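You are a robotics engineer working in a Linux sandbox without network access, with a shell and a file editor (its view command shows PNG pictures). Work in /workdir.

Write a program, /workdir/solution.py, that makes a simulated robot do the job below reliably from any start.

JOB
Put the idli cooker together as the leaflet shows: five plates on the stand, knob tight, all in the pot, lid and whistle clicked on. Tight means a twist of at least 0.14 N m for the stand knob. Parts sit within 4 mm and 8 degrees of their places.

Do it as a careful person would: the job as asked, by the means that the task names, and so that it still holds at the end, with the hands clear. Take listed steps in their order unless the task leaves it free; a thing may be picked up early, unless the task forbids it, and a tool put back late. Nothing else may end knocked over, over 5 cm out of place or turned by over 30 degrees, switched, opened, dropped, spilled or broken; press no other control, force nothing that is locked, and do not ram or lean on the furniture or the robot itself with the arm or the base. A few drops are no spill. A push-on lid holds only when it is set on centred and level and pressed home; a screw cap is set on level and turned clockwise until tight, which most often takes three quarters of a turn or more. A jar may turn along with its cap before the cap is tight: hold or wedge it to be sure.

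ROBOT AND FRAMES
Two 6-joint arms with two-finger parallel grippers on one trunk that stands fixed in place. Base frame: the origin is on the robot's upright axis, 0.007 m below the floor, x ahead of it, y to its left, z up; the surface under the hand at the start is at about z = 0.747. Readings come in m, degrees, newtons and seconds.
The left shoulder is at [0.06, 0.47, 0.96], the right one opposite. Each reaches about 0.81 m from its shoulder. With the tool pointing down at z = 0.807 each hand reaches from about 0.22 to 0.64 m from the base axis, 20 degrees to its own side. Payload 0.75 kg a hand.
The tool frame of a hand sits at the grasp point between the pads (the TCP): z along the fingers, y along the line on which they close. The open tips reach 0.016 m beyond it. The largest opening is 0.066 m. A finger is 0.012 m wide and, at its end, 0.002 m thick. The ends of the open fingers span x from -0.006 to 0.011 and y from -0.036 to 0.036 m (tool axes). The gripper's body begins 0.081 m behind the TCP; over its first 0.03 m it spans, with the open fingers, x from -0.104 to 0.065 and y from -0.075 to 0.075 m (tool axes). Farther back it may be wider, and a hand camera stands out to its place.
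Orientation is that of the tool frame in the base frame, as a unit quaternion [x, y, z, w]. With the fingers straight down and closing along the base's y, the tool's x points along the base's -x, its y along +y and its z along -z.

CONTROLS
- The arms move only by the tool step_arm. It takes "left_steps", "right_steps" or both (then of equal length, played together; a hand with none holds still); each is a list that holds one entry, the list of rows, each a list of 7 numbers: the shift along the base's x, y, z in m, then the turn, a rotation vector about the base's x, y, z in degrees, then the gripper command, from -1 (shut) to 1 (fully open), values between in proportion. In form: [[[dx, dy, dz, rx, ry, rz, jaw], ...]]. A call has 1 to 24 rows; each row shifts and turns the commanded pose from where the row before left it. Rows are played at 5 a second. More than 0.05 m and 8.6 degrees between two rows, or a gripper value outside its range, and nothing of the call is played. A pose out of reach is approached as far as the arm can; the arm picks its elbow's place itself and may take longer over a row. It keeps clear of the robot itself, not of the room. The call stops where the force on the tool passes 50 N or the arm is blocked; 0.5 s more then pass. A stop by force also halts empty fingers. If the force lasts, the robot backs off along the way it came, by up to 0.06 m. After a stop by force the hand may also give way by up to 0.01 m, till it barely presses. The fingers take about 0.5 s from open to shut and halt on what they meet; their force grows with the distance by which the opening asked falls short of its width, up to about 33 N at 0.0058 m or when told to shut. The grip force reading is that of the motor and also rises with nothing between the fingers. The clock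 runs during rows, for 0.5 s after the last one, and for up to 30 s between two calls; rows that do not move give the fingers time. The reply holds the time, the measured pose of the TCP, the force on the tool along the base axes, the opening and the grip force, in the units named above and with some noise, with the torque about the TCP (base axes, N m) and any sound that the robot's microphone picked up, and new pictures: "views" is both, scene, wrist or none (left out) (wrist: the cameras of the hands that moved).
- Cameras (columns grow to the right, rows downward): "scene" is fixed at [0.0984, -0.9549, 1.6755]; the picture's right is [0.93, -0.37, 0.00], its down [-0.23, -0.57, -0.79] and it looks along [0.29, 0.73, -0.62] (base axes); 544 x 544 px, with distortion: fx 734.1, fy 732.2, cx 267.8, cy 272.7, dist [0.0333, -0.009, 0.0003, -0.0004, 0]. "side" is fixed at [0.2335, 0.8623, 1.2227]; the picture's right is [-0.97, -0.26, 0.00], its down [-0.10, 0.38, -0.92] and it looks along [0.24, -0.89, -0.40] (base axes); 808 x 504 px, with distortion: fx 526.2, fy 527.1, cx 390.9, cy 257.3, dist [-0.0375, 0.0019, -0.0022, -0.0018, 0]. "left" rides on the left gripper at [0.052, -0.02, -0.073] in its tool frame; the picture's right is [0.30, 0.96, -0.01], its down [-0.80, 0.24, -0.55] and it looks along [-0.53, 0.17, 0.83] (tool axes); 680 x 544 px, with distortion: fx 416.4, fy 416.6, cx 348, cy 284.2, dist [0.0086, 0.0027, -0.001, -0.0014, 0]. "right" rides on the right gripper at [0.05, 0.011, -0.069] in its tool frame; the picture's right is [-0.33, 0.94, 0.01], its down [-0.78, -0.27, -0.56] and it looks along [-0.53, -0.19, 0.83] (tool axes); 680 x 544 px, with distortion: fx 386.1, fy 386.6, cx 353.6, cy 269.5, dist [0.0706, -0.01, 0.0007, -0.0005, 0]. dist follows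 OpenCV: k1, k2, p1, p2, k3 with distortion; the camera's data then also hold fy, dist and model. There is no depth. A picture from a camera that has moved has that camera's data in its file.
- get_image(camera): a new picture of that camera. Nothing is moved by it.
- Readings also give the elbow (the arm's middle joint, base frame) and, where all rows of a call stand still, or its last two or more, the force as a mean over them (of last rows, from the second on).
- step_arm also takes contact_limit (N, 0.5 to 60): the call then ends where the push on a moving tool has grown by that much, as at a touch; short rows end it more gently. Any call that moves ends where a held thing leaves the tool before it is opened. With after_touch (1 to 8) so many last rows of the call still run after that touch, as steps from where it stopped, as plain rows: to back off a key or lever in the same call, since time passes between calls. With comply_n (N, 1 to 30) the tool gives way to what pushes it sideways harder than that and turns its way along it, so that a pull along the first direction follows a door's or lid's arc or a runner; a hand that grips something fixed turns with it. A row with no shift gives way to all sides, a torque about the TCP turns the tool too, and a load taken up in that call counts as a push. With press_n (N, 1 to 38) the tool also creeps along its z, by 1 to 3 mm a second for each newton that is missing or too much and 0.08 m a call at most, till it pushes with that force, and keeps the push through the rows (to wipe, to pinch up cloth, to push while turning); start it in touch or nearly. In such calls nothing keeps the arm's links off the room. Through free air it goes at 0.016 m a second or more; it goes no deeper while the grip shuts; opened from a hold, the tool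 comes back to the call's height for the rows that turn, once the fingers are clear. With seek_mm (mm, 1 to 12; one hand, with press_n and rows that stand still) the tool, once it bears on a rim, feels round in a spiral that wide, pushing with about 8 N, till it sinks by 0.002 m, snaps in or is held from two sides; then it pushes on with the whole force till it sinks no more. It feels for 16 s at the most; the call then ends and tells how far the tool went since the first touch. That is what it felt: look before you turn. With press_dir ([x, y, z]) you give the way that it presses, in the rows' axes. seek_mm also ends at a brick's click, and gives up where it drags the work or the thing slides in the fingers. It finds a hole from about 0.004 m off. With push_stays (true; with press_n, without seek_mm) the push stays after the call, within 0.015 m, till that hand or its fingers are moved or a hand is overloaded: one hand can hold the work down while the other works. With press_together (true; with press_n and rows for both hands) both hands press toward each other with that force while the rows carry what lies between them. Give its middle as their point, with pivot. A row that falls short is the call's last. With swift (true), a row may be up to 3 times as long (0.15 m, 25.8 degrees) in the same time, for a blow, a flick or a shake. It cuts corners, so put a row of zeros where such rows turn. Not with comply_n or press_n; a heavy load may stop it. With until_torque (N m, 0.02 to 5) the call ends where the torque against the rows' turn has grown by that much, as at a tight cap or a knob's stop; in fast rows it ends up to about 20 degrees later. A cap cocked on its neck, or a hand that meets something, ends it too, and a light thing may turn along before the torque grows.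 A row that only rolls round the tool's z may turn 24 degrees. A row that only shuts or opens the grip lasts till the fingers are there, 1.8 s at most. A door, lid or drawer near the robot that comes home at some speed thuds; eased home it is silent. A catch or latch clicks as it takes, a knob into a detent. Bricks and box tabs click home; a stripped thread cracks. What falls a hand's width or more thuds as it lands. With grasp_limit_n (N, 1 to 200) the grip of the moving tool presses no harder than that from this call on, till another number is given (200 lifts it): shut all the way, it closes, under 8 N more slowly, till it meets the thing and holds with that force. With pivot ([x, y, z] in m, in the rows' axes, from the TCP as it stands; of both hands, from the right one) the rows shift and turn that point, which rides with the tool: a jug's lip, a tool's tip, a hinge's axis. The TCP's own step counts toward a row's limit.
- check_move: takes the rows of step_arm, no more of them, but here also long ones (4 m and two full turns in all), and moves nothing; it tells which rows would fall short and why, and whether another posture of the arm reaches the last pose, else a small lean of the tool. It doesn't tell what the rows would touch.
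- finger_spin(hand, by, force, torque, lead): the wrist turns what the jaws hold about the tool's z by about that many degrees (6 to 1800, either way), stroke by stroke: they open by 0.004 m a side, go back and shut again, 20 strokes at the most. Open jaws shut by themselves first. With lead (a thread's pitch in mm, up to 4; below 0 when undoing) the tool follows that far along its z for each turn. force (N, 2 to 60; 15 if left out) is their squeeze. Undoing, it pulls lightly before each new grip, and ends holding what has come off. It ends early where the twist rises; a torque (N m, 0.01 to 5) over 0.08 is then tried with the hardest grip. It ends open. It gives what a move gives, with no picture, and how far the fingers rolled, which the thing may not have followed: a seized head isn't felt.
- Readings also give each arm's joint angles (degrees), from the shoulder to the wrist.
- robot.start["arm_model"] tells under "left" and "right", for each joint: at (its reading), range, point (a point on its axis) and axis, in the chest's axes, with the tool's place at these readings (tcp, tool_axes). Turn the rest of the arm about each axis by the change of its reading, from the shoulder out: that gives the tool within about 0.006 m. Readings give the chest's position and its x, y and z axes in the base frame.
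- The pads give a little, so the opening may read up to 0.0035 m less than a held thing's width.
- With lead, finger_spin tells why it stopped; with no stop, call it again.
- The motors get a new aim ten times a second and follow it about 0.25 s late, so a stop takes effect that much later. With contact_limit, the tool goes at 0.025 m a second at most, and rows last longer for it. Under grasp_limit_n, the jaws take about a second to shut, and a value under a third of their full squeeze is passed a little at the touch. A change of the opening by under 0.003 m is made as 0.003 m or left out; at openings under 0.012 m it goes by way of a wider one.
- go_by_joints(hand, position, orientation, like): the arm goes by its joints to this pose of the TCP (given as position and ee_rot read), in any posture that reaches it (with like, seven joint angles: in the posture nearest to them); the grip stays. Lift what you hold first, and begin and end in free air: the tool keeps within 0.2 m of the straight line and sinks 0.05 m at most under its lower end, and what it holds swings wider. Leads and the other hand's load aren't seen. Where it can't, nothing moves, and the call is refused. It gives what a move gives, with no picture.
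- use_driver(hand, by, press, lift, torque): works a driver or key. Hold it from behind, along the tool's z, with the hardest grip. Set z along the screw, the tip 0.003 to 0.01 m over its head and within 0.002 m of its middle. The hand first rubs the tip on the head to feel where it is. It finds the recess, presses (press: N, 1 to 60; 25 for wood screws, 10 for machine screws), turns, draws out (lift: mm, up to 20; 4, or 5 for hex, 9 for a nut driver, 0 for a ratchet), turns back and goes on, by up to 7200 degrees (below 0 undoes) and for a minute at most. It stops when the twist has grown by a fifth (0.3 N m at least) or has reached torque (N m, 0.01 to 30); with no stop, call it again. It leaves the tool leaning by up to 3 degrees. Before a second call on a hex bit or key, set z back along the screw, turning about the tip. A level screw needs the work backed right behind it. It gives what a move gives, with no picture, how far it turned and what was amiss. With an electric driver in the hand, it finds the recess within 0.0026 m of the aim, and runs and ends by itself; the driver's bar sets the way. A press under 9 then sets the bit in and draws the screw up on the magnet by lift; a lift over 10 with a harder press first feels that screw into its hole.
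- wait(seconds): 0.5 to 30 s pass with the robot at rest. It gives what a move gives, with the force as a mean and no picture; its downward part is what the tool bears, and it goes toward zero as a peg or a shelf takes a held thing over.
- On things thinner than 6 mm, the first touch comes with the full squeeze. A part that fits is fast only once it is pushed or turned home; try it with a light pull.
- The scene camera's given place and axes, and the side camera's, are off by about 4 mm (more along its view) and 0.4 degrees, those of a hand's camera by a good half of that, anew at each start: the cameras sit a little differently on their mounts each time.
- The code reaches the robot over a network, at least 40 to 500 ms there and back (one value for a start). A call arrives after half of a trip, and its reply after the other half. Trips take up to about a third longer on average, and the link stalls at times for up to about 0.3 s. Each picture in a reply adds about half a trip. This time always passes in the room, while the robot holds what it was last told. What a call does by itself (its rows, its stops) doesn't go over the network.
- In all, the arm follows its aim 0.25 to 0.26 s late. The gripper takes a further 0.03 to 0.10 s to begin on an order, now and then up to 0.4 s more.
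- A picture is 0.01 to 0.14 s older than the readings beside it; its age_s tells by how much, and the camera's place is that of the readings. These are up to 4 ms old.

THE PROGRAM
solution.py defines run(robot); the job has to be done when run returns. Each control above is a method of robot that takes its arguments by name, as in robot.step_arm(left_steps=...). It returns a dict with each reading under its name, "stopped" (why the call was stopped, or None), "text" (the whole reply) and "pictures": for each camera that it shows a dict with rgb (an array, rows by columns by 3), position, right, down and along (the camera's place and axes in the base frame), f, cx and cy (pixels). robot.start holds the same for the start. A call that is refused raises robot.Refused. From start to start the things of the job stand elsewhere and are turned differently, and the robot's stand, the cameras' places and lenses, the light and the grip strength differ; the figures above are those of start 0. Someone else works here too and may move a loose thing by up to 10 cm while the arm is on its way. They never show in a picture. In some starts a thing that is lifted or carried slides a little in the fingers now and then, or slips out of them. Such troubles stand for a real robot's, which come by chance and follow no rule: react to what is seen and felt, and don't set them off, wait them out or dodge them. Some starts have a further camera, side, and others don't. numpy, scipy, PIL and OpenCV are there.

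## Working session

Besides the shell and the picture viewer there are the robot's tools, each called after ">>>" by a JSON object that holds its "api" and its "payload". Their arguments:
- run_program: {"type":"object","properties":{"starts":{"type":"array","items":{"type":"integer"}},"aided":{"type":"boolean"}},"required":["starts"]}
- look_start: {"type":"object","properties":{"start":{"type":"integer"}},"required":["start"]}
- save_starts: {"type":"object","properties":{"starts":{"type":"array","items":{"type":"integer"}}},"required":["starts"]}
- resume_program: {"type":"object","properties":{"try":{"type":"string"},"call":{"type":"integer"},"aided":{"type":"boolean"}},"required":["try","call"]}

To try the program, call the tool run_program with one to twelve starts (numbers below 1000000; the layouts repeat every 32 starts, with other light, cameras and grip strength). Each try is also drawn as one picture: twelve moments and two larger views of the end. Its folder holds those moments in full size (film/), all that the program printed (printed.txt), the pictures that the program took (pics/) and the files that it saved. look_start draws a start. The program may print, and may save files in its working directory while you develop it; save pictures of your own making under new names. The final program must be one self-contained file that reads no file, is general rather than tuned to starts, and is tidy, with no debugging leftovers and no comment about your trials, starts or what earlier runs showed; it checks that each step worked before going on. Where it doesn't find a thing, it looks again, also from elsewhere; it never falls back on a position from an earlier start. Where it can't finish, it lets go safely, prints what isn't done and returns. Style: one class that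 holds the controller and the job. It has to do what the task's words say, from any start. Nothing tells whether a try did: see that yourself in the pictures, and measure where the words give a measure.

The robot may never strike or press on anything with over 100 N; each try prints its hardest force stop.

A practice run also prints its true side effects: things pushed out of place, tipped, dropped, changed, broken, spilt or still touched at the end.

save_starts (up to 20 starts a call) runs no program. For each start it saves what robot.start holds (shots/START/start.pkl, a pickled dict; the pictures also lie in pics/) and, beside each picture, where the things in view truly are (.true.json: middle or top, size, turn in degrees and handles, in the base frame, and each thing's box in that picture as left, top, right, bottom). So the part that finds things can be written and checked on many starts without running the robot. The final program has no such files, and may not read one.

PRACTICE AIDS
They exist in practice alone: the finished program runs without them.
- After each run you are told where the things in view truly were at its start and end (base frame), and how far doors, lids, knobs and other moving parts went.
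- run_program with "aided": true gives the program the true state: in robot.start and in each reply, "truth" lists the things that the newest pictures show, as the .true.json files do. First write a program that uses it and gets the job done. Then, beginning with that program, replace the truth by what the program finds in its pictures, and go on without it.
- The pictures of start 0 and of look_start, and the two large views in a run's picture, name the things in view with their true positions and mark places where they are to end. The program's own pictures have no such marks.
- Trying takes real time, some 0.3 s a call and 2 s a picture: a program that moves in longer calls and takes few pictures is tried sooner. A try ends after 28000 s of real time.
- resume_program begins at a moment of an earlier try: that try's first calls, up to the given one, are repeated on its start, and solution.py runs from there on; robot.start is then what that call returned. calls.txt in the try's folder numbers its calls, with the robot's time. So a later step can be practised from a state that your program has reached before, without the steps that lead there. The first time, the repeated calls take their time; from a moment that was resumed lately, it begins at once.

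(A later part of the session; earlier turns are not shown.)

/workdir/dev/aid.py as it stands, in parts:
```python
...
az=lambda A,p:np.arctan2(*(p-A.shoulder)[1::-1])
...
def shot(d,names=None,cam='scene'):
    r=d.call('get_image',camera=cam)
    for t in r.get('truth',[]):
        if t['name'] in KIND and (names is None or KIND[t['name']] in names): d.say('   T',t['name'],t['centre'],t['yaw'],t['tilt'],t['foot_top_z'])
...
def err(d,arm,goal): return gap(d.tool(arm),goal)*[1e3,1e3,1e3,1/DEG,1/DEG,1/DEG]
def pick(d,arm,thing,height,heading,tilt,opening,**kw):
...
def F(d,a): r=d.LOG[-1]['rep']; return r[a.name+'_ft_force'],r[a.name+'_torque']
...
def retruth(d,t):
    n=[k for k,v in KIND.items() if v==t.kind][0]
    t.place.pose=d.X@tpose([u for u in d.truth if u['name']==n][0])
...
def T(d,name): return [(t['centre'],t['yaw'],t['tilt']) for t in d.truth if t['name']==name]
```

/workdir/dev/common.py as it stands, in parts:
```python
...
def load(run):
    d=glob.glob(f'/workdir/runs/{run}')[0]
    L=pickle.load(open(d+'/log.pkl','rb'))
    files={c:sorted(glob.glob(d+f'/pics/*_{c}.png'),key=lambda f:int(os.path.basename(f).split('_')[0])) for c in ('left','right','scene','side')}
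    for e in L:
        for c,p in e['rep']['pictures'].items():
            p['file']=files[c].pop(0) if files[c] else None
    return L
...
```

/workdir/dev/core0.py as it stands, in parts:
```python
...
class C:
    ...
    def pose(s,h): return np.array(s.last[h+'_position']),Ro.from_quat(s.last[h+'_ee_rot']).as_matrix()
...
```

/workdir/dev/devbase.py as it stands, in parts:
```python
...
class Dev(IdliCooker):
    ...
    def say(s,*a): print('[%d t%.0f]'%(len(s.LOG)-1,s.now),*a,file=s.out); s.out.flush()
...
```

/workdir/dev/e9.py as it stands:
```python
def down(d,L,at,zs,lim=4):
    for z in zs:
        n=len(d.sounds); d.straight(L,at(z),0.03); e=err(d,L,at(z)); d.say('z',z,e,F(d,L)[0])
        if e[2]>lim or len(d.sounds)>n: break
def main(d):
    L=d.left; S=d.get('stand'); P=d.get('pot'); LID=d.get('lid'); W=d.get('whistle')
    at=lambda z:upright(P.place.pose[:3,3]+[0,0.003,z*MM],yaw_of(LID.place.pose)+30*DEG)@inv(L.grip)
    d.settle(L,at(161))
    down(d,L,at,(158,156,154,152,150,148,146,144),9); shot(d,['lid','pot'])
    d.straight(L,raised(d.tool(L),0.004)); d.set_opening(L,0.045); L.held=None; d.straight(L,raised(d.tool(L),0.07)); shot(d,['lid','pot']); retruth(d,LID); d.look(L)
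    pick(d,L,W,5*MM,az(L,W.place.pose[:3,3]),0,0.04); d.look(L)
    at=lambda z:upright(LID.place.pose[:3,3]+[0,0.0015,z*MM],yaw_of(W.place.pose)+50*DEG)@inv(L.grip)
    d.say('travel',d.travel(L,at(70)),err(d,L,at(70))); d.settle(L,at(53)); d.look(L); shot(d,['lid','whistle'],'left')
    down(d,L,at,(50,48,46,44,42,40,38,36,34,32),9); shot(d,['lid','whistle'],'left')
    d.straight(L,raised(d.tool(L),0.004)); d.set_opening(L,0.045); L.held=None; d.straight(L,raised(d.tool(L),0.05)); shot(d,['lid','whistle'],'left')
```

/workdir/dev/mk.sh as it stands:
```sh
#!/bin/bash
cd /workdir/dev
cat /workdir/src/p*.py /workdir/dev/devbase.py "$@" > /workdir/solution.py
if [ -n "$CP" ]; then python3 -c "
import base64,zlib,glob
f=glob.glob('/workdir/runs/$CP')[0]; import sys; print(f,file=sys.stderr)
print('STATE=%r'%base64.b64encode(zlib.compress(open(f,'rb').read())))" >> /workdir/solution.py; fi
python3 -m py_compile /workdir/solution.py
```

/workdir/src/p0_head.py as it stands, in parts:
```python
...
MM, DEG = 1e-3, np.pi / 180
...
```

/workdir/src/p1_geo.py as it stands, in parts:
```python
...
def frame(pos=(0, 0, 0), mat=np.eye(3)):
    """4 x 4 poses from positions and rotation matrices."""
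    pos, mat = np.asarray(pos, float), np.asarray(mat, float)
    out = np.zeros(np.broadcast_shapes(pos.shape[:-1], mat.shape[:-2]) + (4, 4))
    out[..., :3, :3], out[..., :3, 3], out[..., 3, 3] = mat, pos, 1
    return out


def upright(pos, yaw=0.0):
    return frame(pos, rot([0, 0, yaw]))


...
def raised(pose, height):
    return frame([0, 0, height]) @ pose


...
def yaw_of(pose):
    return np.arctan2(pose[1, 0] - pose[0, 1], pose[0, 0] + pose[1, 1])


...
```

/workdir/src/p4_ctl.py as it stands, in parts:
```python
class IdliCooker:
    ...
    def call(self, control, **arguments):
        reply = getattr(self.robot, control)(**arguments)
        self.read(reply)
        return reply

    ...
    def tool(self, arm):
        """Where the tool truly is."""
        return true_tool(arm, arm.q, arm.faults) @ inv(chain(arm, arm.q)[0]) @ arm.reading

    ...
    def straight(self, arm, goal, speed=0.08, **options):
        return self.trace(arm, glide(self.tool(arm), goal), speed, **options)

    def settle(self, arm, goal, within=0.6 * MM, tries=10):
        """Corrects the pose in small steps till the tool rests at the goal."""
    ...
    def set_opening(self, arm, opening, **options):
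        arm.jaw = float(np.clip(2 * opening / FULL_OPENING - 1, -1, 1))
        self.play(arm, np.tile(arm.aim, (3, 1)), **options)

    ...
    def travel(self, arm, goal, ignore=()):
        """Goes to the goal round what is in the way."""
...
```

View /workdir/dev/m0.png

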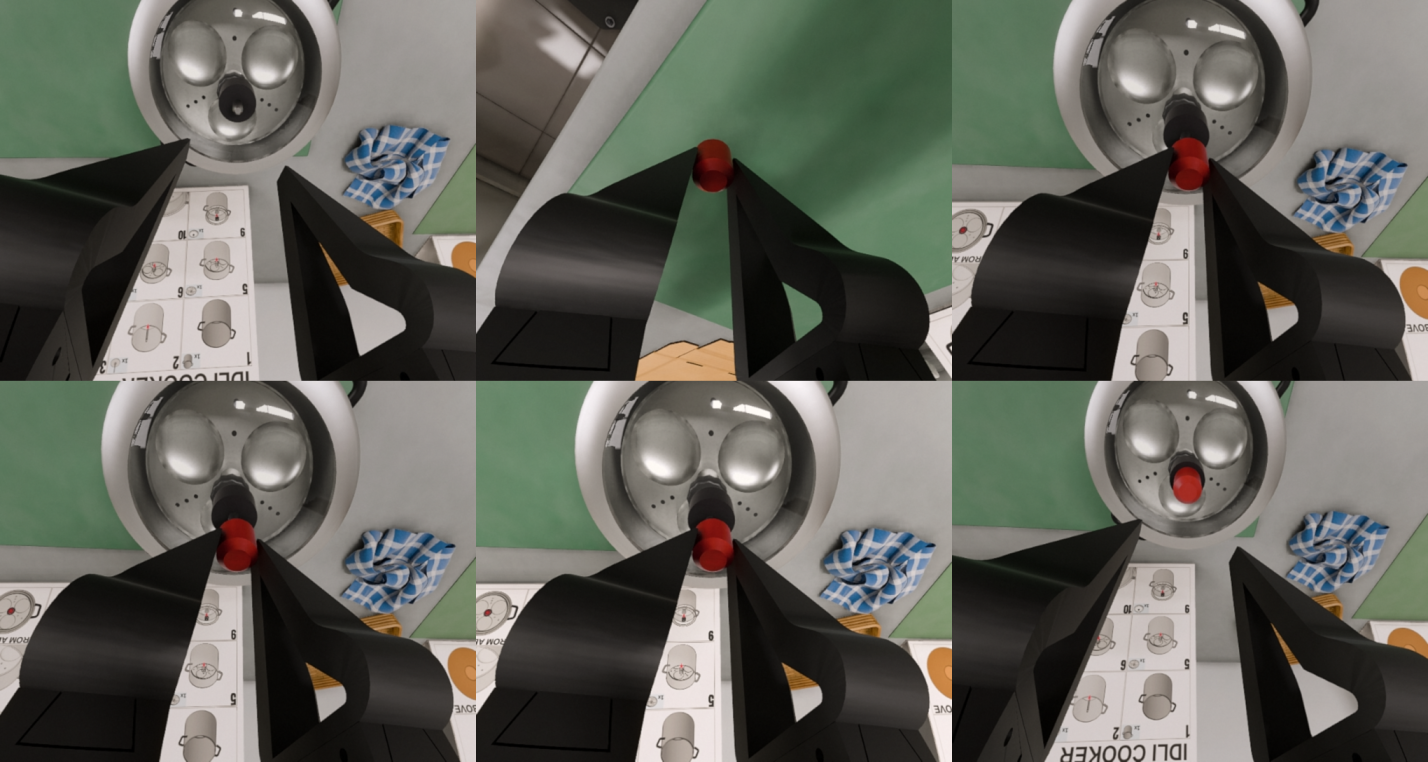

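```bash
cd /workdir/dev && python3 - <<'E'
from lib import *
L=load('015_start28')
for k in (0,7,15,17): r=L[k]['rep']; print(k,r.get('left_position'),r.get('left_width'),r.get('left_gripper_force'),[t['foot_top_z'] for t in r.get('truth',[]) if t['name']=='idli pot lid'])
E
cat >> e9.py <<'E'
    retruth(d,W); d.set_opening(L,0.004)
    R=d.tool(L)[:3,:3]; at=lambda z:frame(W.place.pose[:3,3]+[0,0,z*MM]-R@[0.0033,0,0.016],R)
    d.straight(L,at(28)); d.settle(L,at(24))
    for z in (22,20,19,18,17,16,15,15,15):
        d.straight(L,at(z),0.03); d.say('z',z,err(d,L,at(z)),F(d,L)[0]); f=F(d,L)[0][2]; d.call('get_image',camera='left'); d.say(T(d,'whistle'),T(d,'idli pot lid'))
        if f>33: break
    d.straight(L,raised(d.tool(L),0.06)); shot(d,['lid','whistle'],'left')
E
CP=014_start28/cp_lid* ./mk.sh aid.py e9.py
```

```text
0 [0.4446, 0.4145, 0.9559] 0.0235 32.7 [[0.916, 0.966]]
7 [0.4457, 0.4171, 0.9575] 0.0235 33.2 [[0.918, 0.968]]
15 [0.4457, 0.4169, 0.9405] 0.0235 33.0 [[0.901, 0.951]]
17 [0.4456, 0.4168, 0.943] 0.0235 32.9 [[0.904, 0.953]]/workdir/runs/014_start28/cp_lid_114.pkl
```

>>> {"api": "resume_program", "payload": {"try": "014_start28", "call": 366, "aided": true}}

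```text
start 28: the program ran to its end; ended at 754 s after 87 calls; force stops 0; side effects: none; picture: runs/016_start28/film.png
truly, at the start (base frame, m): idli pot middle [0.536, -0.021, 0.833], turned -81.0 degrees; idli stand middle [0.406, 0.177, 0.824], turned 164.0 degrees; idli plate middle [0.326, 0.306, 0.773], turned -34.0 degrees; idli plate middle [0.275, 0.524, 0.77], turned -25.0 degrees; idli plate middle [0.505, 0.304, 0.773], turned 55.0 degrees; idli plate middle [0.492, 0.456, 0.773], turned -104.0 degrees; idli plate middle [0.55, 0.159, 0.773], turned -24.0 degrees; stand knob middle [0.281, 0.103, 0.769], turned -156.0 degrees; idli pot lid middle [0.364, -0.057, 0.783], turned 79.0 degrees; whistle middle [0.314, 0.032, 0.769], turned -119.0 degrees; green board middle [0.436, 0.196, 0.752], turned -84.0 degrees; yellow sweet box right front ear middle [0.558, -0.255, 0.748], turned to -0.0 degrees (shut 90.0, open 0.0); mango sweet middle [0.711, -0.02, 0.792], turned 98.0 degrees; mango sweet middle [0.712, -0.084, 0.792], turned -85.0 degrees; yellow sweet box inner wall middle [0.667, -0.195, 0.748], turned to 0.0 degrees (shut 90.0, open 0.0)
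truly, at the end (base frame, m): idli pot middle [0.44, 0.417, 0.833], turned -33.0 degrees; idli plate middle [0.443, 0.417, 0.847], turned 30.0 degrees; idli plate middle [0.443, 0.416, 0.867], turned -87.0 degrees; stand knob middle [0.443, 0.416, 0.893], turned 63.0 degrees; idli pot lid middle [0.44, 0.418, 0.926], turned 123.0 degrees; whistle middle [0.44, 0.418, 0.95], turned -69.0 degrees; green board middle [0.436, 0.196, 0.752], turned -84.0 degrees; yellow sweet box right back ear middle [0.579, -0.455, 0.748], turned to 0.0 degrees (shut 90.0, open 0.0); yellow sweet box right side middle [0.569, -0.357, 0.748], turned to 0.0 degrees (shut 90.0, open 0.0); idli cooker leaflet middle [0.776, 0.268, 0.879], turned -82.0 degrees; napkin middle [0.583, 0.707, 0.761], its own corners [[0.565, 0.655, 0.747], [0.517, 0.744, 0.77], [0.532, 0.732, 0.761], [0.656, 0.649, 0.747]], 29% lying open; yellow sweet box right lid wing middle [0.599, -0.551, 0.748], turned to 0.0 degrees (shut 90.0, open 0.0); yellow sweet box right front ear middle [0.558, -0.255, 0.748], turned to -0.0 degrees (shut 90.0, open 0.0)
truly, parts that move: yellow sweet box right front ear turns from 90 (shut) to 0 (open) degrees: -0 at the start, -0 to -0 on the way, -0 at the end; yellow sweet box inner wall turns from 90 (shut) to 0 (open) degrees: 0 at the start, 0 to 0 on the way, 0 at the end; yellow sweet box right back ear turns from 90 (shut) to 0 (open) degrees: 0 at the start, 0 to 0 on the way, 0 at the end; yellow sweet box right side turns from 90 (shut) to 0 (open) degrees: 0 at the start, 0 to 0 on the way, 0 at the end; yellow sweet box right lid wing turns from 90 (shut) to 0 (open) degrees: 0 at the start, 0 to 0 on the way, 0 at the end; yellow sweet box wall top turns from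 90 (shut) to 0 (open) degrees: -0 at the start, -0 to -0 on the way, -0 at the end
```

```bash
cd /workdir && cat runs/016*/out.txt | cut -c1-150 | sed -n '5,10p;17,70p'
```

```text
[15 t673] z 150 [-0.2 -0.2 -0.3 -0.  -0.   0.1] [5.7, -1.8, 6.9]
[16 t674] z 148 [ 0.2  0.2 -0.  -0.1 -0.2 -0.1] [4.1, -1.1, 7.5]
[17 t675] z 146 [ 0.2  0.3 -0.9 -0.1 -0.2 -0. ] [3.2, 1.1, 6.9]
[18 t676] z 144 [-0.   0.2  0.6  0.1 -0.2 -0.1] [-9.2, 1.7, 2.1]
[19 t676]    T idli pot [0.441, 0.417, 0.833] -33.0 0 [0.758, 0.908]
[19 t676]    T idli pot lid [0.44, 0.417, 0.927] 123.0 2 [0.899, 0.956]
[41 t706] lifted [ 0.6 -0.4  0.2  0.2  0.1 -0.4]
[44 t715] travel True [ 2.7 -2.4  5.5  0.2  0.3 -0.1]
[56 t726]    T idli pot lid [0.439, 0.417, 0.926] 123.0 0 [0.901, 0.951]
[56 t726]    T whistle [0.44, 0.417, 0.967] -69.0 0 [0.957, 0.977]
[57 t728] z 50 [-0.7 -0.2 -0.5 -0.   0.1  0.1] [3.4, -1.9, 6.4]
[58 t729] z 48 [-0.2  0.2 -0.3 -0.   0.1  0.1] [2.8, -1.2, 6.2]
[59 t730]    !! heard : snap
[59 t730] z 46 [-0.2 -0.1 -1.8  0.   0.4 -0.2] [4.5, -0.2, 5.6]
[60 t730]    T idli pot lid [0.44, 0.418, 0.926] 123.0 0 [0.901, 0.951]
[60 t730]    T whistle [0.439, 0.418, 0.954] -70.0 0 [0.943, 0.964]
[64 t735]    T idli pot lid [0.439, 0.418, 0.926] 123.0 0 [0.901, 0.951]
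[64 t735]    T whistle [0.439, 0.418, 0.951] -69.0 0 [0.941, 0.961]
[68 t741] z 22 [-0.6 -0.2 -1.1 -0.1  0.1 -0.1] [2.9, 0.9, 6.5]
[69 t741] [([0.439, 0.418, 0.951], -69.0, 0)] [([0.439, 0.418, 0.926], 123.0, 0)]
[70 t742] z 20 [ 0.1  0.  -0.4 -0.  -0.1 -0.1] [9.0, -1.6, 14.1]
[71 t742] [([0.439, 0.418, 0.95], -69.0, 0)] [([0.439, 0.418, 0.926], 123.0, 0)]
[72 t743] z 19 [ 0.1 -0.2 -0.3  0.  -0.1 -0.1] [8.4, -0.1, 13.6]
[73 t743] [([0.44, 0.418, 0.95], -69.0, 0)] [([0.44, 0.418, 0.926], 123.0, 0)]
[74 t744] z 18 [ 0.3 -0.1  0.7 -0.  -0.1  0. ] [10.2, -2.8, 16.3]
[75 t744] [([0.44, 0.418, 0.95], -69.0, 0)] [([0.44, 0.418, 0.926], 123.0, 0)]
[76 t746] z 17 [ 0.4 -0.2  1.7  0.1 -0.2  0. ] [6.3, -2.3, 16.6]
[77 t746] [([0.44, 0.418, 0.95], -69.0, 0)] [([0.44, 0.418, 0.926], 123.0, 0)]
[78 t747] z 16 [ 0.5 -0.1  2.6 -0.1 -0.6  0. ] [6.2, -2.1, 20.9]
[79 t747] [([0.44, 0.418, 0.95], -69.0, 0)] [([0.44, 0.418, 0.926], 123.0, 0)]
[80 t748] z 15 [ 0.5  0.1  3.8 -0.3 -0.7 -0.1] [-2.9, -0.9, 18.6]
[81 t748] [([0.44, 0.418, 0.95], -69.0, 0)] [([0.44, 0.418, 0.926], 123.0, 0)]
[82 t750] z 15 [ 0.4  0.2  3.8 -0.3 -0.7 -0.1] [-1.9, 0.9, 20.1]
[83 t750] [([0.44, 0.418, 0.95], -69.0, 0)] [([0.44, 0.418, 0.926], 123.0, 0)]
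[84 t751] z 15 [ 0.4  0.2  3.8 -0.1 -0.8 -0.1] [4.1, 0.4, 25.8]
[85 t751] [([0.44, 0.418, 0.95], -69.0, 0)] [([0.44, 0.418, 0.926], 123.0, 0)]
[87 t754]    T idli pot lid [0.44, 0.418, 0.926] 123.0 0 [0.901, 0.951]
[87 t754]    T whistle [0.44, 0.418, 0.95] -69.0 0 [0.939, 0.96]
```

```bash
cd /workdir/dev && grep -h "heard" ../runs/01*/out.txt | head; cat > e10.py <<'E'
def st(d,tag):
    f=F(d,d.left)[0] if 'left_ft_force' in d.LOG[-1]['rep'] else ''
    d.call('get_image',camera='scene'); g=lambda n:[t['foot_top_z'][0] for t in d.truth if t['name']==n]
    d.say(tag,'tcp %.1f'%(d.tool(d.left)[2,3]*1e3),f and f[2],'pot',g('idli pot'),'lid',g('idli pot lid'),'wh',g('whistle'))
def main(d):
    L=d.left; S=d.get('stand'); P=d.get('pot'); LID=d.get('lid'); W=d.get('whistle')
    shot(d,[]); retruth(d,P); retruth(d,LID); L.grip=inv(d.tool(L))@LID.place.pose
    at=lambda z:upright(P.place.pose[:3,3]+[0,0,z*MM],yaw_of(LID.place.pose))@inv(L.grip)
    d.settle(L,at(154))
    for z in (150,147,145,144,143.5,150,146,144,143,142,141,140,139,139,144,147,150,153,147,143,141,139):
        d.straight(L,at(z),0.02); st(d,'lid %g'%z)
    d.straight(L,raised(d.tool(L),0.003)); d.set_opening(L,0.045); L.held=None; d.straight(L,raised(d.tool(L),0.07)); shot(d,[]); retruth(d,LID)
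    pick(d,L,W,5*MM,az(L,W.place.pose[:3,3]),0,0.04)
    at=lambda z:upright(LID.place.pose[:3,3]+[0,0,z*MM],yaw_of(W.place.pose)+50*DEG)@inv(L.grip)
    d.travel(L,at(70)); d.settle(L,at(53))
    for z in (51,49,47,45,43,41,40,46,43,41,39,38,37,36,35,35,40,43,46,49,52):
        d.straight(L,at(z),0.02); st(d,'wh %g'%z)
E
CP=014_start28/cp_lid* ./mk.sh aid.py e10.py
```

```text
[118 t663]    !! heard : snap
[50 t721]    !! heard : snap
[59 t730]    !! heard : snap/workdir/runs/014_start28/cp_lid_114.pkl
```

>>> {"api": "resume_program", "payload": {"try": "014_start28", "call": 366, "aided": true}}

```text
start 28: the program ran to its end; ended at 759 s after 109 calls; force stops 0; side effects: idli whistle is still touched; picture: runs/017_start28/film.png
truly, at the start (base frame, m): idli pot middle [0.536, -0.021, 0.833], turned -81.0 degrees; idli stand middle [0.406, 0.177, 0.824], turned 164.0 degrees; idli plate middle [0.326, 0.306, 0.773], turned -34.0 degrees; idli plate middle [0.275, 0.524, 0.77], turned -25.0 degrees; idli plate middle [0.505, 0.304, 0.773], turned 55.0 degrees; idli plate middle [0.492, 0.456, 0.773], turned -104.0 degrees; idli plate middle [0.55, 0.159, 0.773], turned -24.0 degrees; stand knob middle [0.281, 0.103, 0.769], turned -156.0 degrees; idli pot lid middle [0.364, -0.057, 0.783], turned 79.0 degrees; whistle middle [0.314, 0.032, 0.769], turned -119.0 degrees; green board middle [0.436, 0.196, 0.752], turned -84.0 degrees; yellow sweet box right front ear middle [0.558, -0.255, 0.748], turned to -0.0 degrees (shut 90.0, open 0.0); mango sweet middle [0.711, -0.02, 0.792], turned 98.0 degrees; mango sweet middle [0.712, -0.084, 0.792], turned -85.0 degrees; yellow sweet box inner wall middle [0.667, -0.195, 0.748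], turned to 0.0 degrees (shut 90.0, open 0.0)
truly, at the end (base frame, m): idli pot middle [0.443, 0.417, 0.842], turned -34.0 degrees; idli plate middle [0.447, 0.416, 0.856], turned 30.0 degrees; idli plate middle [0.448, 0.415, 0.876], turned -87.0 degrees; stand knob middle [0.447, 0.415, 0.902], turned 64.0 degrees; idli pot lid middle [0.443, 0.417, 0.934], turned 123.0 degrees; whistle middle [0.444, 0.417, 0.958], turned -71.0 degrees; green board middle [0.436, 0.196, 0.752], turned -84.0 degrees; idli cooker leaflet middle [0.776, 0.268, 0.879], turned -82.0 degrees; napkin middle [0.583, 0.707, 0.761], its own corners [[0.565, 0.655, 0.747], [0.517, 0.744, 0.77], [0.532, 0.732, 0.761], [0.656, 0.649, 0.747]], 29% lying open; yellow sweet box right back ear middle [0.579, -0.455, 0.748], turned to 0.0 degrees (shut 90.0, open 0.0); yellow sweet box right side middle [0.569, -0.357, 0.748], turned to 0.0 degrees (shut 90.0, open 0.0); yellow sweet box right lid wing middle [0.599, -0.551, 0.748], turned to 0.0 degrees (shut 90.0, open 0.0); yellow sweet box right front ear middle [0.558, -0.255, 0.748], turned to -0.0 degrees (shut 90.0, open 0.0)
truly, parts that move: yellow sweet box right front ear turns from 90 (shut) to 0 (open) degrees: -0 at the start, -0 to -0 on the way, -0 at the end; yellow sweet box inner wall turns from 90 (shut) to 0 (open) degrees: 0 at the start, 0 to 0 on the way, 0 at the end; yellow sweet box right back ear turns from 90 (shut) to 0 (open) degrees: 0 at the start, 0 to 0 on the way, 0 at the end; yellow sweet box right side turns from 90 (shut) to 0 (open) degrees: 0 at the start, 0 to 0 on the way, 0 at the end; yellow sweet box right lid wing turns from 90 (shut) to 0 (open) degrees: 0 at the start, 0 to 0 on the way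, 0 at the end; yellow sweet box wall top turns from 90 (shut) to 0 (open) degrees: -0 at the start, -0 to -0 on the way, -0 at the end
```

```bash
cd /workdir && cat runs/017*/out.txt | cut -d']' -f2- | cut -c1-110
```

```text
 lid 150 tcp 949.0 6.3 pot [0.758] lid [0.909] wh [0.758]
 lid 147 tcp 944.0 5.7 pot [0.758] lid [0.904] wh [0.758]
 lid 145 tcp 942.6 5.5 pot [0.758] lid [0.902] wh [0.758]
 lid 144 tcp 941.0 0.2 pot [0.758] lid [0.901] wh [0.758]
 lid 143.5 tcp 941.0 -0.7 pot [0.758] lid [0.901] wh [0.758]
 lid 150 tcp 947.2 -10.0 pot [0.758] lid [0.907] wh [0.758]
 lid 146 tcp 942.6 5.2 pot [0.758] lid [0.903] wh [0.758]
 lid 144 tcp 941.6 -5.5 pot [0.758] lid [0.902] wh [0.758]
 lid 143 tcp 940.6 8.3 pot [0.758] lid [0.901] wh [0.758]
 lid 142 tcp 940.8 0.9 pot [0.758] lid [0.901] wh [0.758]
    !! heard : snap
 lid 141 tcp 939.8 14.5 pot [0.758] lid [0.9] wh [0.758]
 lid 140 tcp 939.8 12.7 pot [0.758] lid [0.9] wh [0.758]
 lid 139 tcp 939.9 4.4 pot [0.758] lid [0.9] wh [0.758]
 lid 139 tcp 939.8 8.1 pot [0.758] lid [0.9] wh [0.758]
 lid 144 tcp 939.4 -12.2 pot [0.758] lid [0.9] wh [0.758]
 lid 147 tcp 942.1 -14.3 pot [0.759] lid [0.901] wh [0.758]
 lid 150 tcp 945.7 -11.8 pot [0.763] lid [0.905] wh [0.758]
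 lid 153 tcp 945.5 -17.2 pot [0.763] lid [0.905] wh [0.758]
 lid 147 tcp 944.7 -8.1 pot [0.762] lid [0.904] wh [0.758]
 lid 143 tcp 940.3 -8.4 pot [0.758] lid [0.9] wh [0.758]
 lid 141 tcp 939.5 6.8 pot [0.758] lid [0.9] wh [0.758]
 lid 139 tcp 939.5 9.8 pot [0.758] lid [0.9] wh [0.758]
 travel True [ 1.7  3.1  4.3 -0.4 -0.4 -0. ]
 down [-0.9  0.2  2.8  0.3  0.2  0. ]
 settle True [-0.2 -0.4  0.3  0.1  0.1 -0.1]
 width 16.8 [-0.4 -0.9 -0.2 -0.1  0.1 -0.2]
 lifted [ 0.4 -0.3 -1.5  0.   0.1 -0. ]
 wh 51 tcp 973.8 0.2 pot [0.758] lid [0.9] wh [0.952]
 wh 49 tcp 969.8 4.4 pot [0.758] lid [0.9] wh [0.948]
 wh 47 tcp 968.9 5.4 pot [0.758] lid [0.9] wh [0.947]
 wh 45 tcp 967.0 6.6 pot [0.758] lid [0.9] wh [0.945]
 wh 43 tcp 962.6 6.2 pot [0.758] lid [0.9] wh [0.941]
 wh 41 tcp 961.7 -4.7 pot [0.758] lid [0.9] wh [0.94]
 wh 40 tcp 961.3 1.2 pot [0.758] lid [0.9] wh [0.94]
 wh 46 tcp 968.0 -8.8 pot [0.758] lid [0.9] wh [0.947]
 wh 43 tcp 963.7 5.8 pot [0.758] lid [0.9] wh [0.942]
 wh 41 tcp 962.7 7.2 pot [0.758] lid [0.9] wh [0.941]
 wh 39 tcp 960.8 11.0 pot [0.758] lid [0.9] wh [0.939]
    !! heard : snap
 wh 38 tcp 959.9 11.7 pot [0.758] lid [0.9] wh [0.938]
 wh 37 tcp 959.8 16.0 pot [0.758] lid [0.9] wh [0.938]
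 wh 36 tcp 959.9 13.8 pot [0.758] lid [0.9] wh [0.938]
 wh 35 tcp 959.8 22.1 pot [0.758] lid [0.9] wh [0.938]
 wh 35 tcp 959.8 20.6 pot [0.758] lid [0.9] wh [0.938]
 wh 40 tcp 959.9 6.4 pot [0.758] lid [0.9] wh [0.938]
 wh 43 tcp 959.7 -11.4 pot [0.758] lid [0.9] wh [0.938]
 wh 46 tcp 964.1 -15.6 pot [0.762] lid [0.905] wh [0.943]
 wh 49 tcp 965.6 -15.1 pot [0.764] lid [0.906] wh [0.944]
 wh 52 tcp 968.6 -14.5 pot [0.767] lid [0.909] wh [0.947]
```

```bash
cd /workdir && wc -l src/*.py dev/*.py && cat src/p0_head.py src/p1_geo.py
```

```text
   48 src/p0_head.py
  187 src/p1_geo.py
  191 src/p2_vis.py
   60 src/p3_cal.py
  245 src/p4_ctl.py
   13 dev/a1.py
   19 dev/a2.py
   49 dev/a3.py
   11 dev/a4.py
   43 dev/a5.py
   73 dev/aid.py
   20 dev/b1.py
   32 dev/b2.py
   14 dev/b3.py
   19 dev/b4.py
   20 dev/c1.py
   18 dev/c2.py
   28 dev/c3.py
   23 dev/c4.py
   31 dev/common.py
   84 dev/core0.py
   41 dev/devbase.py
   41 dev/e1.py
   17 dev/e10.py
   48 dev/e2.py
   21 dev/e3.py
   44 dev/e4.py
   23 dev/e5.py
   35 dev/e6.py
   15 dev/e7.py
   48 dev/e8.py
   22 dev/e9.py
   42 dev/lib.py
   13 dev/m1.py
   41 dev/m2.py
    9 dev/v1.py
   43 dev/vis0.py
 1731 total
"""Puts the idli cooker together: five plates on the stand, knob tight, all in the pot,
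lid and whistle clicked on."""
from itertools import product
from types import SimpleNamespace as Record

import cv2
import numpy as np
from numpy.linalg import inv, norm
from scipy.spatial import cKDTree
from scipy.spatial.transform import Rotation

MM, DEG = 1e-3, np.pi / 180

# The robot
JOINTS = [0, 1, 3, 4, 5, 6]
LINK_MASSES = np.array([0, 0.8, 0.32, 0.41, 0.12, 0.65])
FRICTION = np.array([0.17, 0.5, 0.31, 0.12, 0.25, 0.15]) * DEG    # how far a moving joint trails
LOAD_FRICTION = np.array([0, 0.1, 0.03, 0, 0, 0]) * DEG           # and how much more for each N m
SAG = np.array([0, 0.2, 0.1, 0.45, 0, 0]) * DEG                   # how far it sinks for each N m
FAULT_SPREAD = np.r_[
    np.array([3, 2, 3.5]) * MM, np.array([.25, .25, .25]) * DEG,  # camera on its bracket
    np.array([4, 4, 3]) * MM, np.array([.25, .25, .25]) * DEG,    # shoulder on the trunk
    np.array([.5, .5, .5, 1.2, 2.2, 2.2]) * DEG,                  # joints' zeros
    np.full(12, .15) * DEG,                                       # once-a-turn errors
    np.array([.01, .03, .06, .15, .15, .01]) * DEG]               # give per N m
SIGHTING_NOISE = np.r_[np.full(3, 0.15 * MM), np.full(3, 0.06 * DEG)]
PIXEL_NOISE = 0.2
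FULL_OPENING = 66 * MM
TOOL_DOWN = np.diag([-1.0, 1.0, -1.0])
FINGERTIP = np.array([3.3, 0, 15.5]) * MM
HAND_BOXES = np.array([                                           # x, y and z ranges in the tool frame
    [[-42, 28], [-70, 70], [-115, -83]], [[-42, 28], [-40, 40], [-235, -115]],
    [[-118, -42], [-26, 26], [-145, -93]], [[28, 64], [-32, 32], [-98, -72]]]) * MM

# The parts at their nominal size, each with its origin in the middle of its foot
FACE, HUB_TOP = 10.5 * MM, 30.3 * MM
HOLES = np.array([[r * MM * np.cos(a * DEG), r * MM * np.sin(a * DEG), FACE]
                  for a, row in ((120, (32.7, 41.8, 50.9)), (240, (32.7, 41.8, 50.9)), (0, (32.7, 50.9)))
                  for r in row] + [[0, 0, HUB_TOP - 1.35 * MM]])
HOLE_SIZES = np.r_[np.full(8, 1.1), 2.2] * MM
LEANS = np.arange(-15, 16, 5) * DEG
BULK = {                                                          # cylinders: x, y, radius, foot, top
    "plate": [(0, 0, 64.5, 0, 15), (0, 0, 8, 10, 30.3)],
    "stand": [(0, 0, 50.5, 0, 4), (0, 0, 9, 0, 18), (0, 0, 3.5, 0, 133)],
    "knob": [(0, 0, 13.5, 0, 22)],
    "whistle": [(0, 0, 9, 0, 21)],
    "lid": [(0, 0, 77, 0, 14), (0, 0, 50, 0, 21), (0, 0, 12.5, 20, 38), (0, 0, 4, 20, 50)],
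    "pot": [(0, 0, 72.5, 0, 151)] + [(x, y, 16, 110, 135) for x in (-85, 85) for y in (-15, 15)]}


# ---------------------------------------------------------------- geometry

def rot(vec):
    """Rotation matrices of rotation vectors (radians)."""
    vec = np.asarray(vec, float)
    return Rotation.from_rotvec(vec.reshape(-1, 3)).as_matrix().reshape(vec.shape[:-1] + (3, 3))


def rotvec(mat):
    return Rotation.from_matrix(mat).as_rotvec()


def frame(pos=(0, 0, 0), mat=np.eye(3)):
    """4 x 4 poses from positions and rotation matrices."""
    pos, mat = np.asarray(pos, float), np.asarray(mat, float)
    out = np.zeros(np.broadcast_shapes(pos.shape[:-1], mat.shape[:-2]) + (4, 4))
    out[..., :3, :3], out[..., :3, 3], out[..., 3, 3] = mat, pos, 1
    return out


def upright(pos, yaw=0.0):
    return frame(pos, rot([0, 0, yaw]))


def apply(pose, points):
    return np.asarray(points, float) @ pose[:3, :3].T + pose[:3, 3]


def nudged(pose, step):
    """The pose shifted by step[:3] and turned in place by step[3:]."""
    step = np.asarray(step, float)
    return frame(pose[..., :3, 3] + step[..., :3], rot(step[..., 3:]) @ pose[..., :3, :3])


def raised(pose, height):
    return frame([0, 0, height]) @ pose


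def gap(a, b):
    """The step that takes pose b to pose a."""
    turn = rotvec(a[..., :3, :3] @ np.swapaxes(b[..., :3, :3], -1, -2))
    return np.concatenate([a[..., :3, 3] - b[..., :3, 3], turn], -1)


def wrap(angle, period=2 * np.pi):
    return (angle + period / 2) % period - period / 2


def yaw_of(pose):
    return np.arctan2(pose[1, 0] - pose[0, 1], pose[0, 0] + pose[1, 1])


def tilt_of(pose):
    return np.arccos(np.clip(pose[2, 2], -1, 1))


def apart(a, b):
    """Level distance between two poses."""
    return norm(a[:2, 3] - b[:2, 3])


def circle(radius, height, count):
    a = np.arange(count) * 2 * np.pi / count
    return np.c_[radius * np.cos(a), radius * np.sin(a), np.full(count, height)]


# -------------------------------------------------------------- kinematics

def read_arm(start, hand):
    """The arm's chain in the base frame."""
    model = start["arm_model"][hand]
    chest = frame(start["chest position"], np.array(start["chest axes"]).T)
    axes = np.array(model["axis"])[JOINTS] @ chest[:3, :3].T
    tool = frame(model["tcp"], rot(rotvec(np.array(model["tool_axes"]).T)))
    points = apply(chest, np.array(model["point"])[JOINTS])
    return Record(name=hand, at=np.radians(model["at"])[JOINTS], points=points,
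                  limits=np.radians(model["range"])[JOINTS], shoulder=points[1],
                  axes=axes / norm(axes, axis=1)[:, None], tool=chest @ tool)


def chain(arm, q):
    """Tool poses, and each joint's point and axis, for joint angles q."""
    q = np.asarray(q, float)
    turns = rot((q - arm.at)[..., None] * arm.axes)
    links = frame(arm.points - (turns @ arm.points[..., None])[..., 0], turns)
    for i in range(1, 6):
        links[..., i, :, :] = links[..., i - 1, :, :] @ links[..., i, :, :]
    points = (links[..., :3, :3] @ arm.points[..., None])[..., 0] + links[..., :3, 3]
    axes = (links[..., :3, :3] @ arm.axes[..., None])[..., 0]
    return links[..., 5, :, :] @ arm.tool, points, axes


def jacobian(arm, q):
    tool, points, axes = chain(arm, q)
    return np.vstack([np.cross(axes, tool[:3, 3] - points).T, axes.T])


def gravity_torques(arm, q):
    """Rough torques of the links' own weight on the joints."""
    tool, points, axes = chain(arm, q)
    ends = np.concatenate([points[..., 1:, :], tool[..., None, :3, 3]], -2)
    weights = 9.81 * LINK_MASSES
    beyond = np.triu(np.ones((6, 6))) * weights
    moments = beyond @ ((points + ends) / 2) - beyond.sum(1)[:, None] * points
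    return (axes * np.cross(moments, [0, 0, -1])).sum(-1)


def sag(arm, q):
    return SAG * gravity_torques(arm, q)


def friction(arm, q):
    return FRICTION + LOAD_FRICTION * abs(gravity_torques(arm, q))


def true_tool(arm, q, faults):
    """Where the tool truly is at readings q, given the arm's faults (see FAULT_SPREAD)."""
    angles = (q + faults[..., 12:18] + faults[..., 18:24] * np.sin(q)
              + faults[..., 24:30] * np.cos(q) + faults[..., 30:36] * gravity_torques(arm, q))
    seat = nudged(frame(arm.shoulder), faults[..., 6:12]) @ frame(-arm.shoulder)
    return seat @ chain(arm, angles)[0]


def solve_joints(arm, tool):
    """Joint angles (elbow up, wrist bent down) for tool poses; stretched where too far."""
    side = arm.axes[0, 2]
    upper = norm(arm.points[2] - arm.points[1])
    fore = norm(arm.points[4] - arm.points[2])
    wrist = tool[..., :3, 3] - norm(arm.tool[:3, 3] - arm.points[4]) * tool[..., :3, 2] - arm.shoulder
    heading = np.arctan2(wrist[..., 1], wrist[..., 0])
    span = norm(wrist, axis=-1)
    rise = np.arcsin(wrist[..., 2] / span)
    at_shoulder = np.arccos(np.clip((upper**2 + span**2 - fore**2) / (2 * upper * span), -1, 1))
    bend = np.arccos(np.clip((span**2 - upper**2 - fore**2) / (2 * upper * fore), -1, 1))
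    pitch = bend - rise - at_shoulder
    forearm = rot(heading[..., None] * [0, 0, 1]) @ rot(pitch[..., None] * [0, 1, 0])
    m = np.swapaxes(forearm, -1, -2) @ tool[..., :3, :3]
    crank = np.arccos((arm.points[2] - arm.points[1])[2] / upper) - arm.at[1]
    q = np.stack([side * heading, np.pi / 2 - rise - at_shoulder - crank, bend + crank,
                  side * np.arctan2(m[..., 1, 2], -m[..., 2, 2]), np.arccos(np.clip(m[..., 0, 2], -1, 1)),
                  side * np.arctan2(m[..., 0, 1], -m[..., 0, 0])], -1)
    return q


def joints_for(arm, tool):
    """The readings at which the tool truly stands at these poses."""
    q = solve_joints(arm, tool)
    for _ in range(3):
        q = solve_joints(arm, chain(arm, q)[0] @ inv(true_tool(arm, q, arm.faults)) @ tool)
    return q


def leeway(arm, q):
    """How far postures are from a joint's limit, a straight elbow or a straight wrist."""
    limits = np.minimum(q - arm.limits[:, 0], arm.limits[:, 1] - q).min(-1) - 5 * DEG
    return np.minimum.reduce([limits, q[..., 2] - 27 * DEG, q[..., 4] - 14 * DEG, 100 * DEG - abs(q[..., 3])])


def hand_axes(heading, tilt):
    """Fingers down, leaning by tilt toward the heading, and closing across it."""
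    heading, tilt = np.asarray(heading)[..., None], np.asarray(tilt)[..., None]
    return rot(heading * [0, 0, 1]) @ rot(tilt * [0, -1, 0]) @ TOOL_DOWN


def finger_corners(opening, side):
    """Cross-sections of a finger from its tip up, in the tool frame."""
    sections = [(16, -2.5, 9.5, 3), (4, -8, 13, 8), (-10, -14, 18, 14), (-28, -22, 24, 22),
                (-45, -28, 29, 30), (-65, -24, 24, 34)]
    return np.array([[x * MM, side * (opening / 2 + y * MM), z * MM]
                     for z, low, high, thick in sections for x in (low, (low + high) / 2, high) for y in (0, thick)])


def hand_points(opening):
    """Points that fill the fingers and the hand, in the tool frame."""
    boxes = [list(product(*(np.linspace(a, b, 2 + int((b - a) / 0.028)) for a, b in box))) for box in HAND_BOXES]
    return np.vstack([finger_corners(opening, -1), finger_corners(opening, 1), *boxes])


def glide(start, end, extra_turn=0.0, spacing=0.01):
    """Poses along a straight line that turn about the vertical and blend their lean."""
    turn = yaw_of(end @ inv(start)) + extra_turn
    lean = rotvec((rot([0, 0, turn]) @ start[:3, :3]).T @ end[:3, :3])
    shift = end[:3, 3] - start[:3, 3]
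    t = np.linspace(0, 1, 2 + int(max(norm(shift), 0.15 * (abs(turn) + norm(lean))) / spacing))[:, None]
    return frame(start[:3, 3] + t * shift, rot(t * [0, 0, turn]) @ start[:3, :3] @ rot(t * lean))
```

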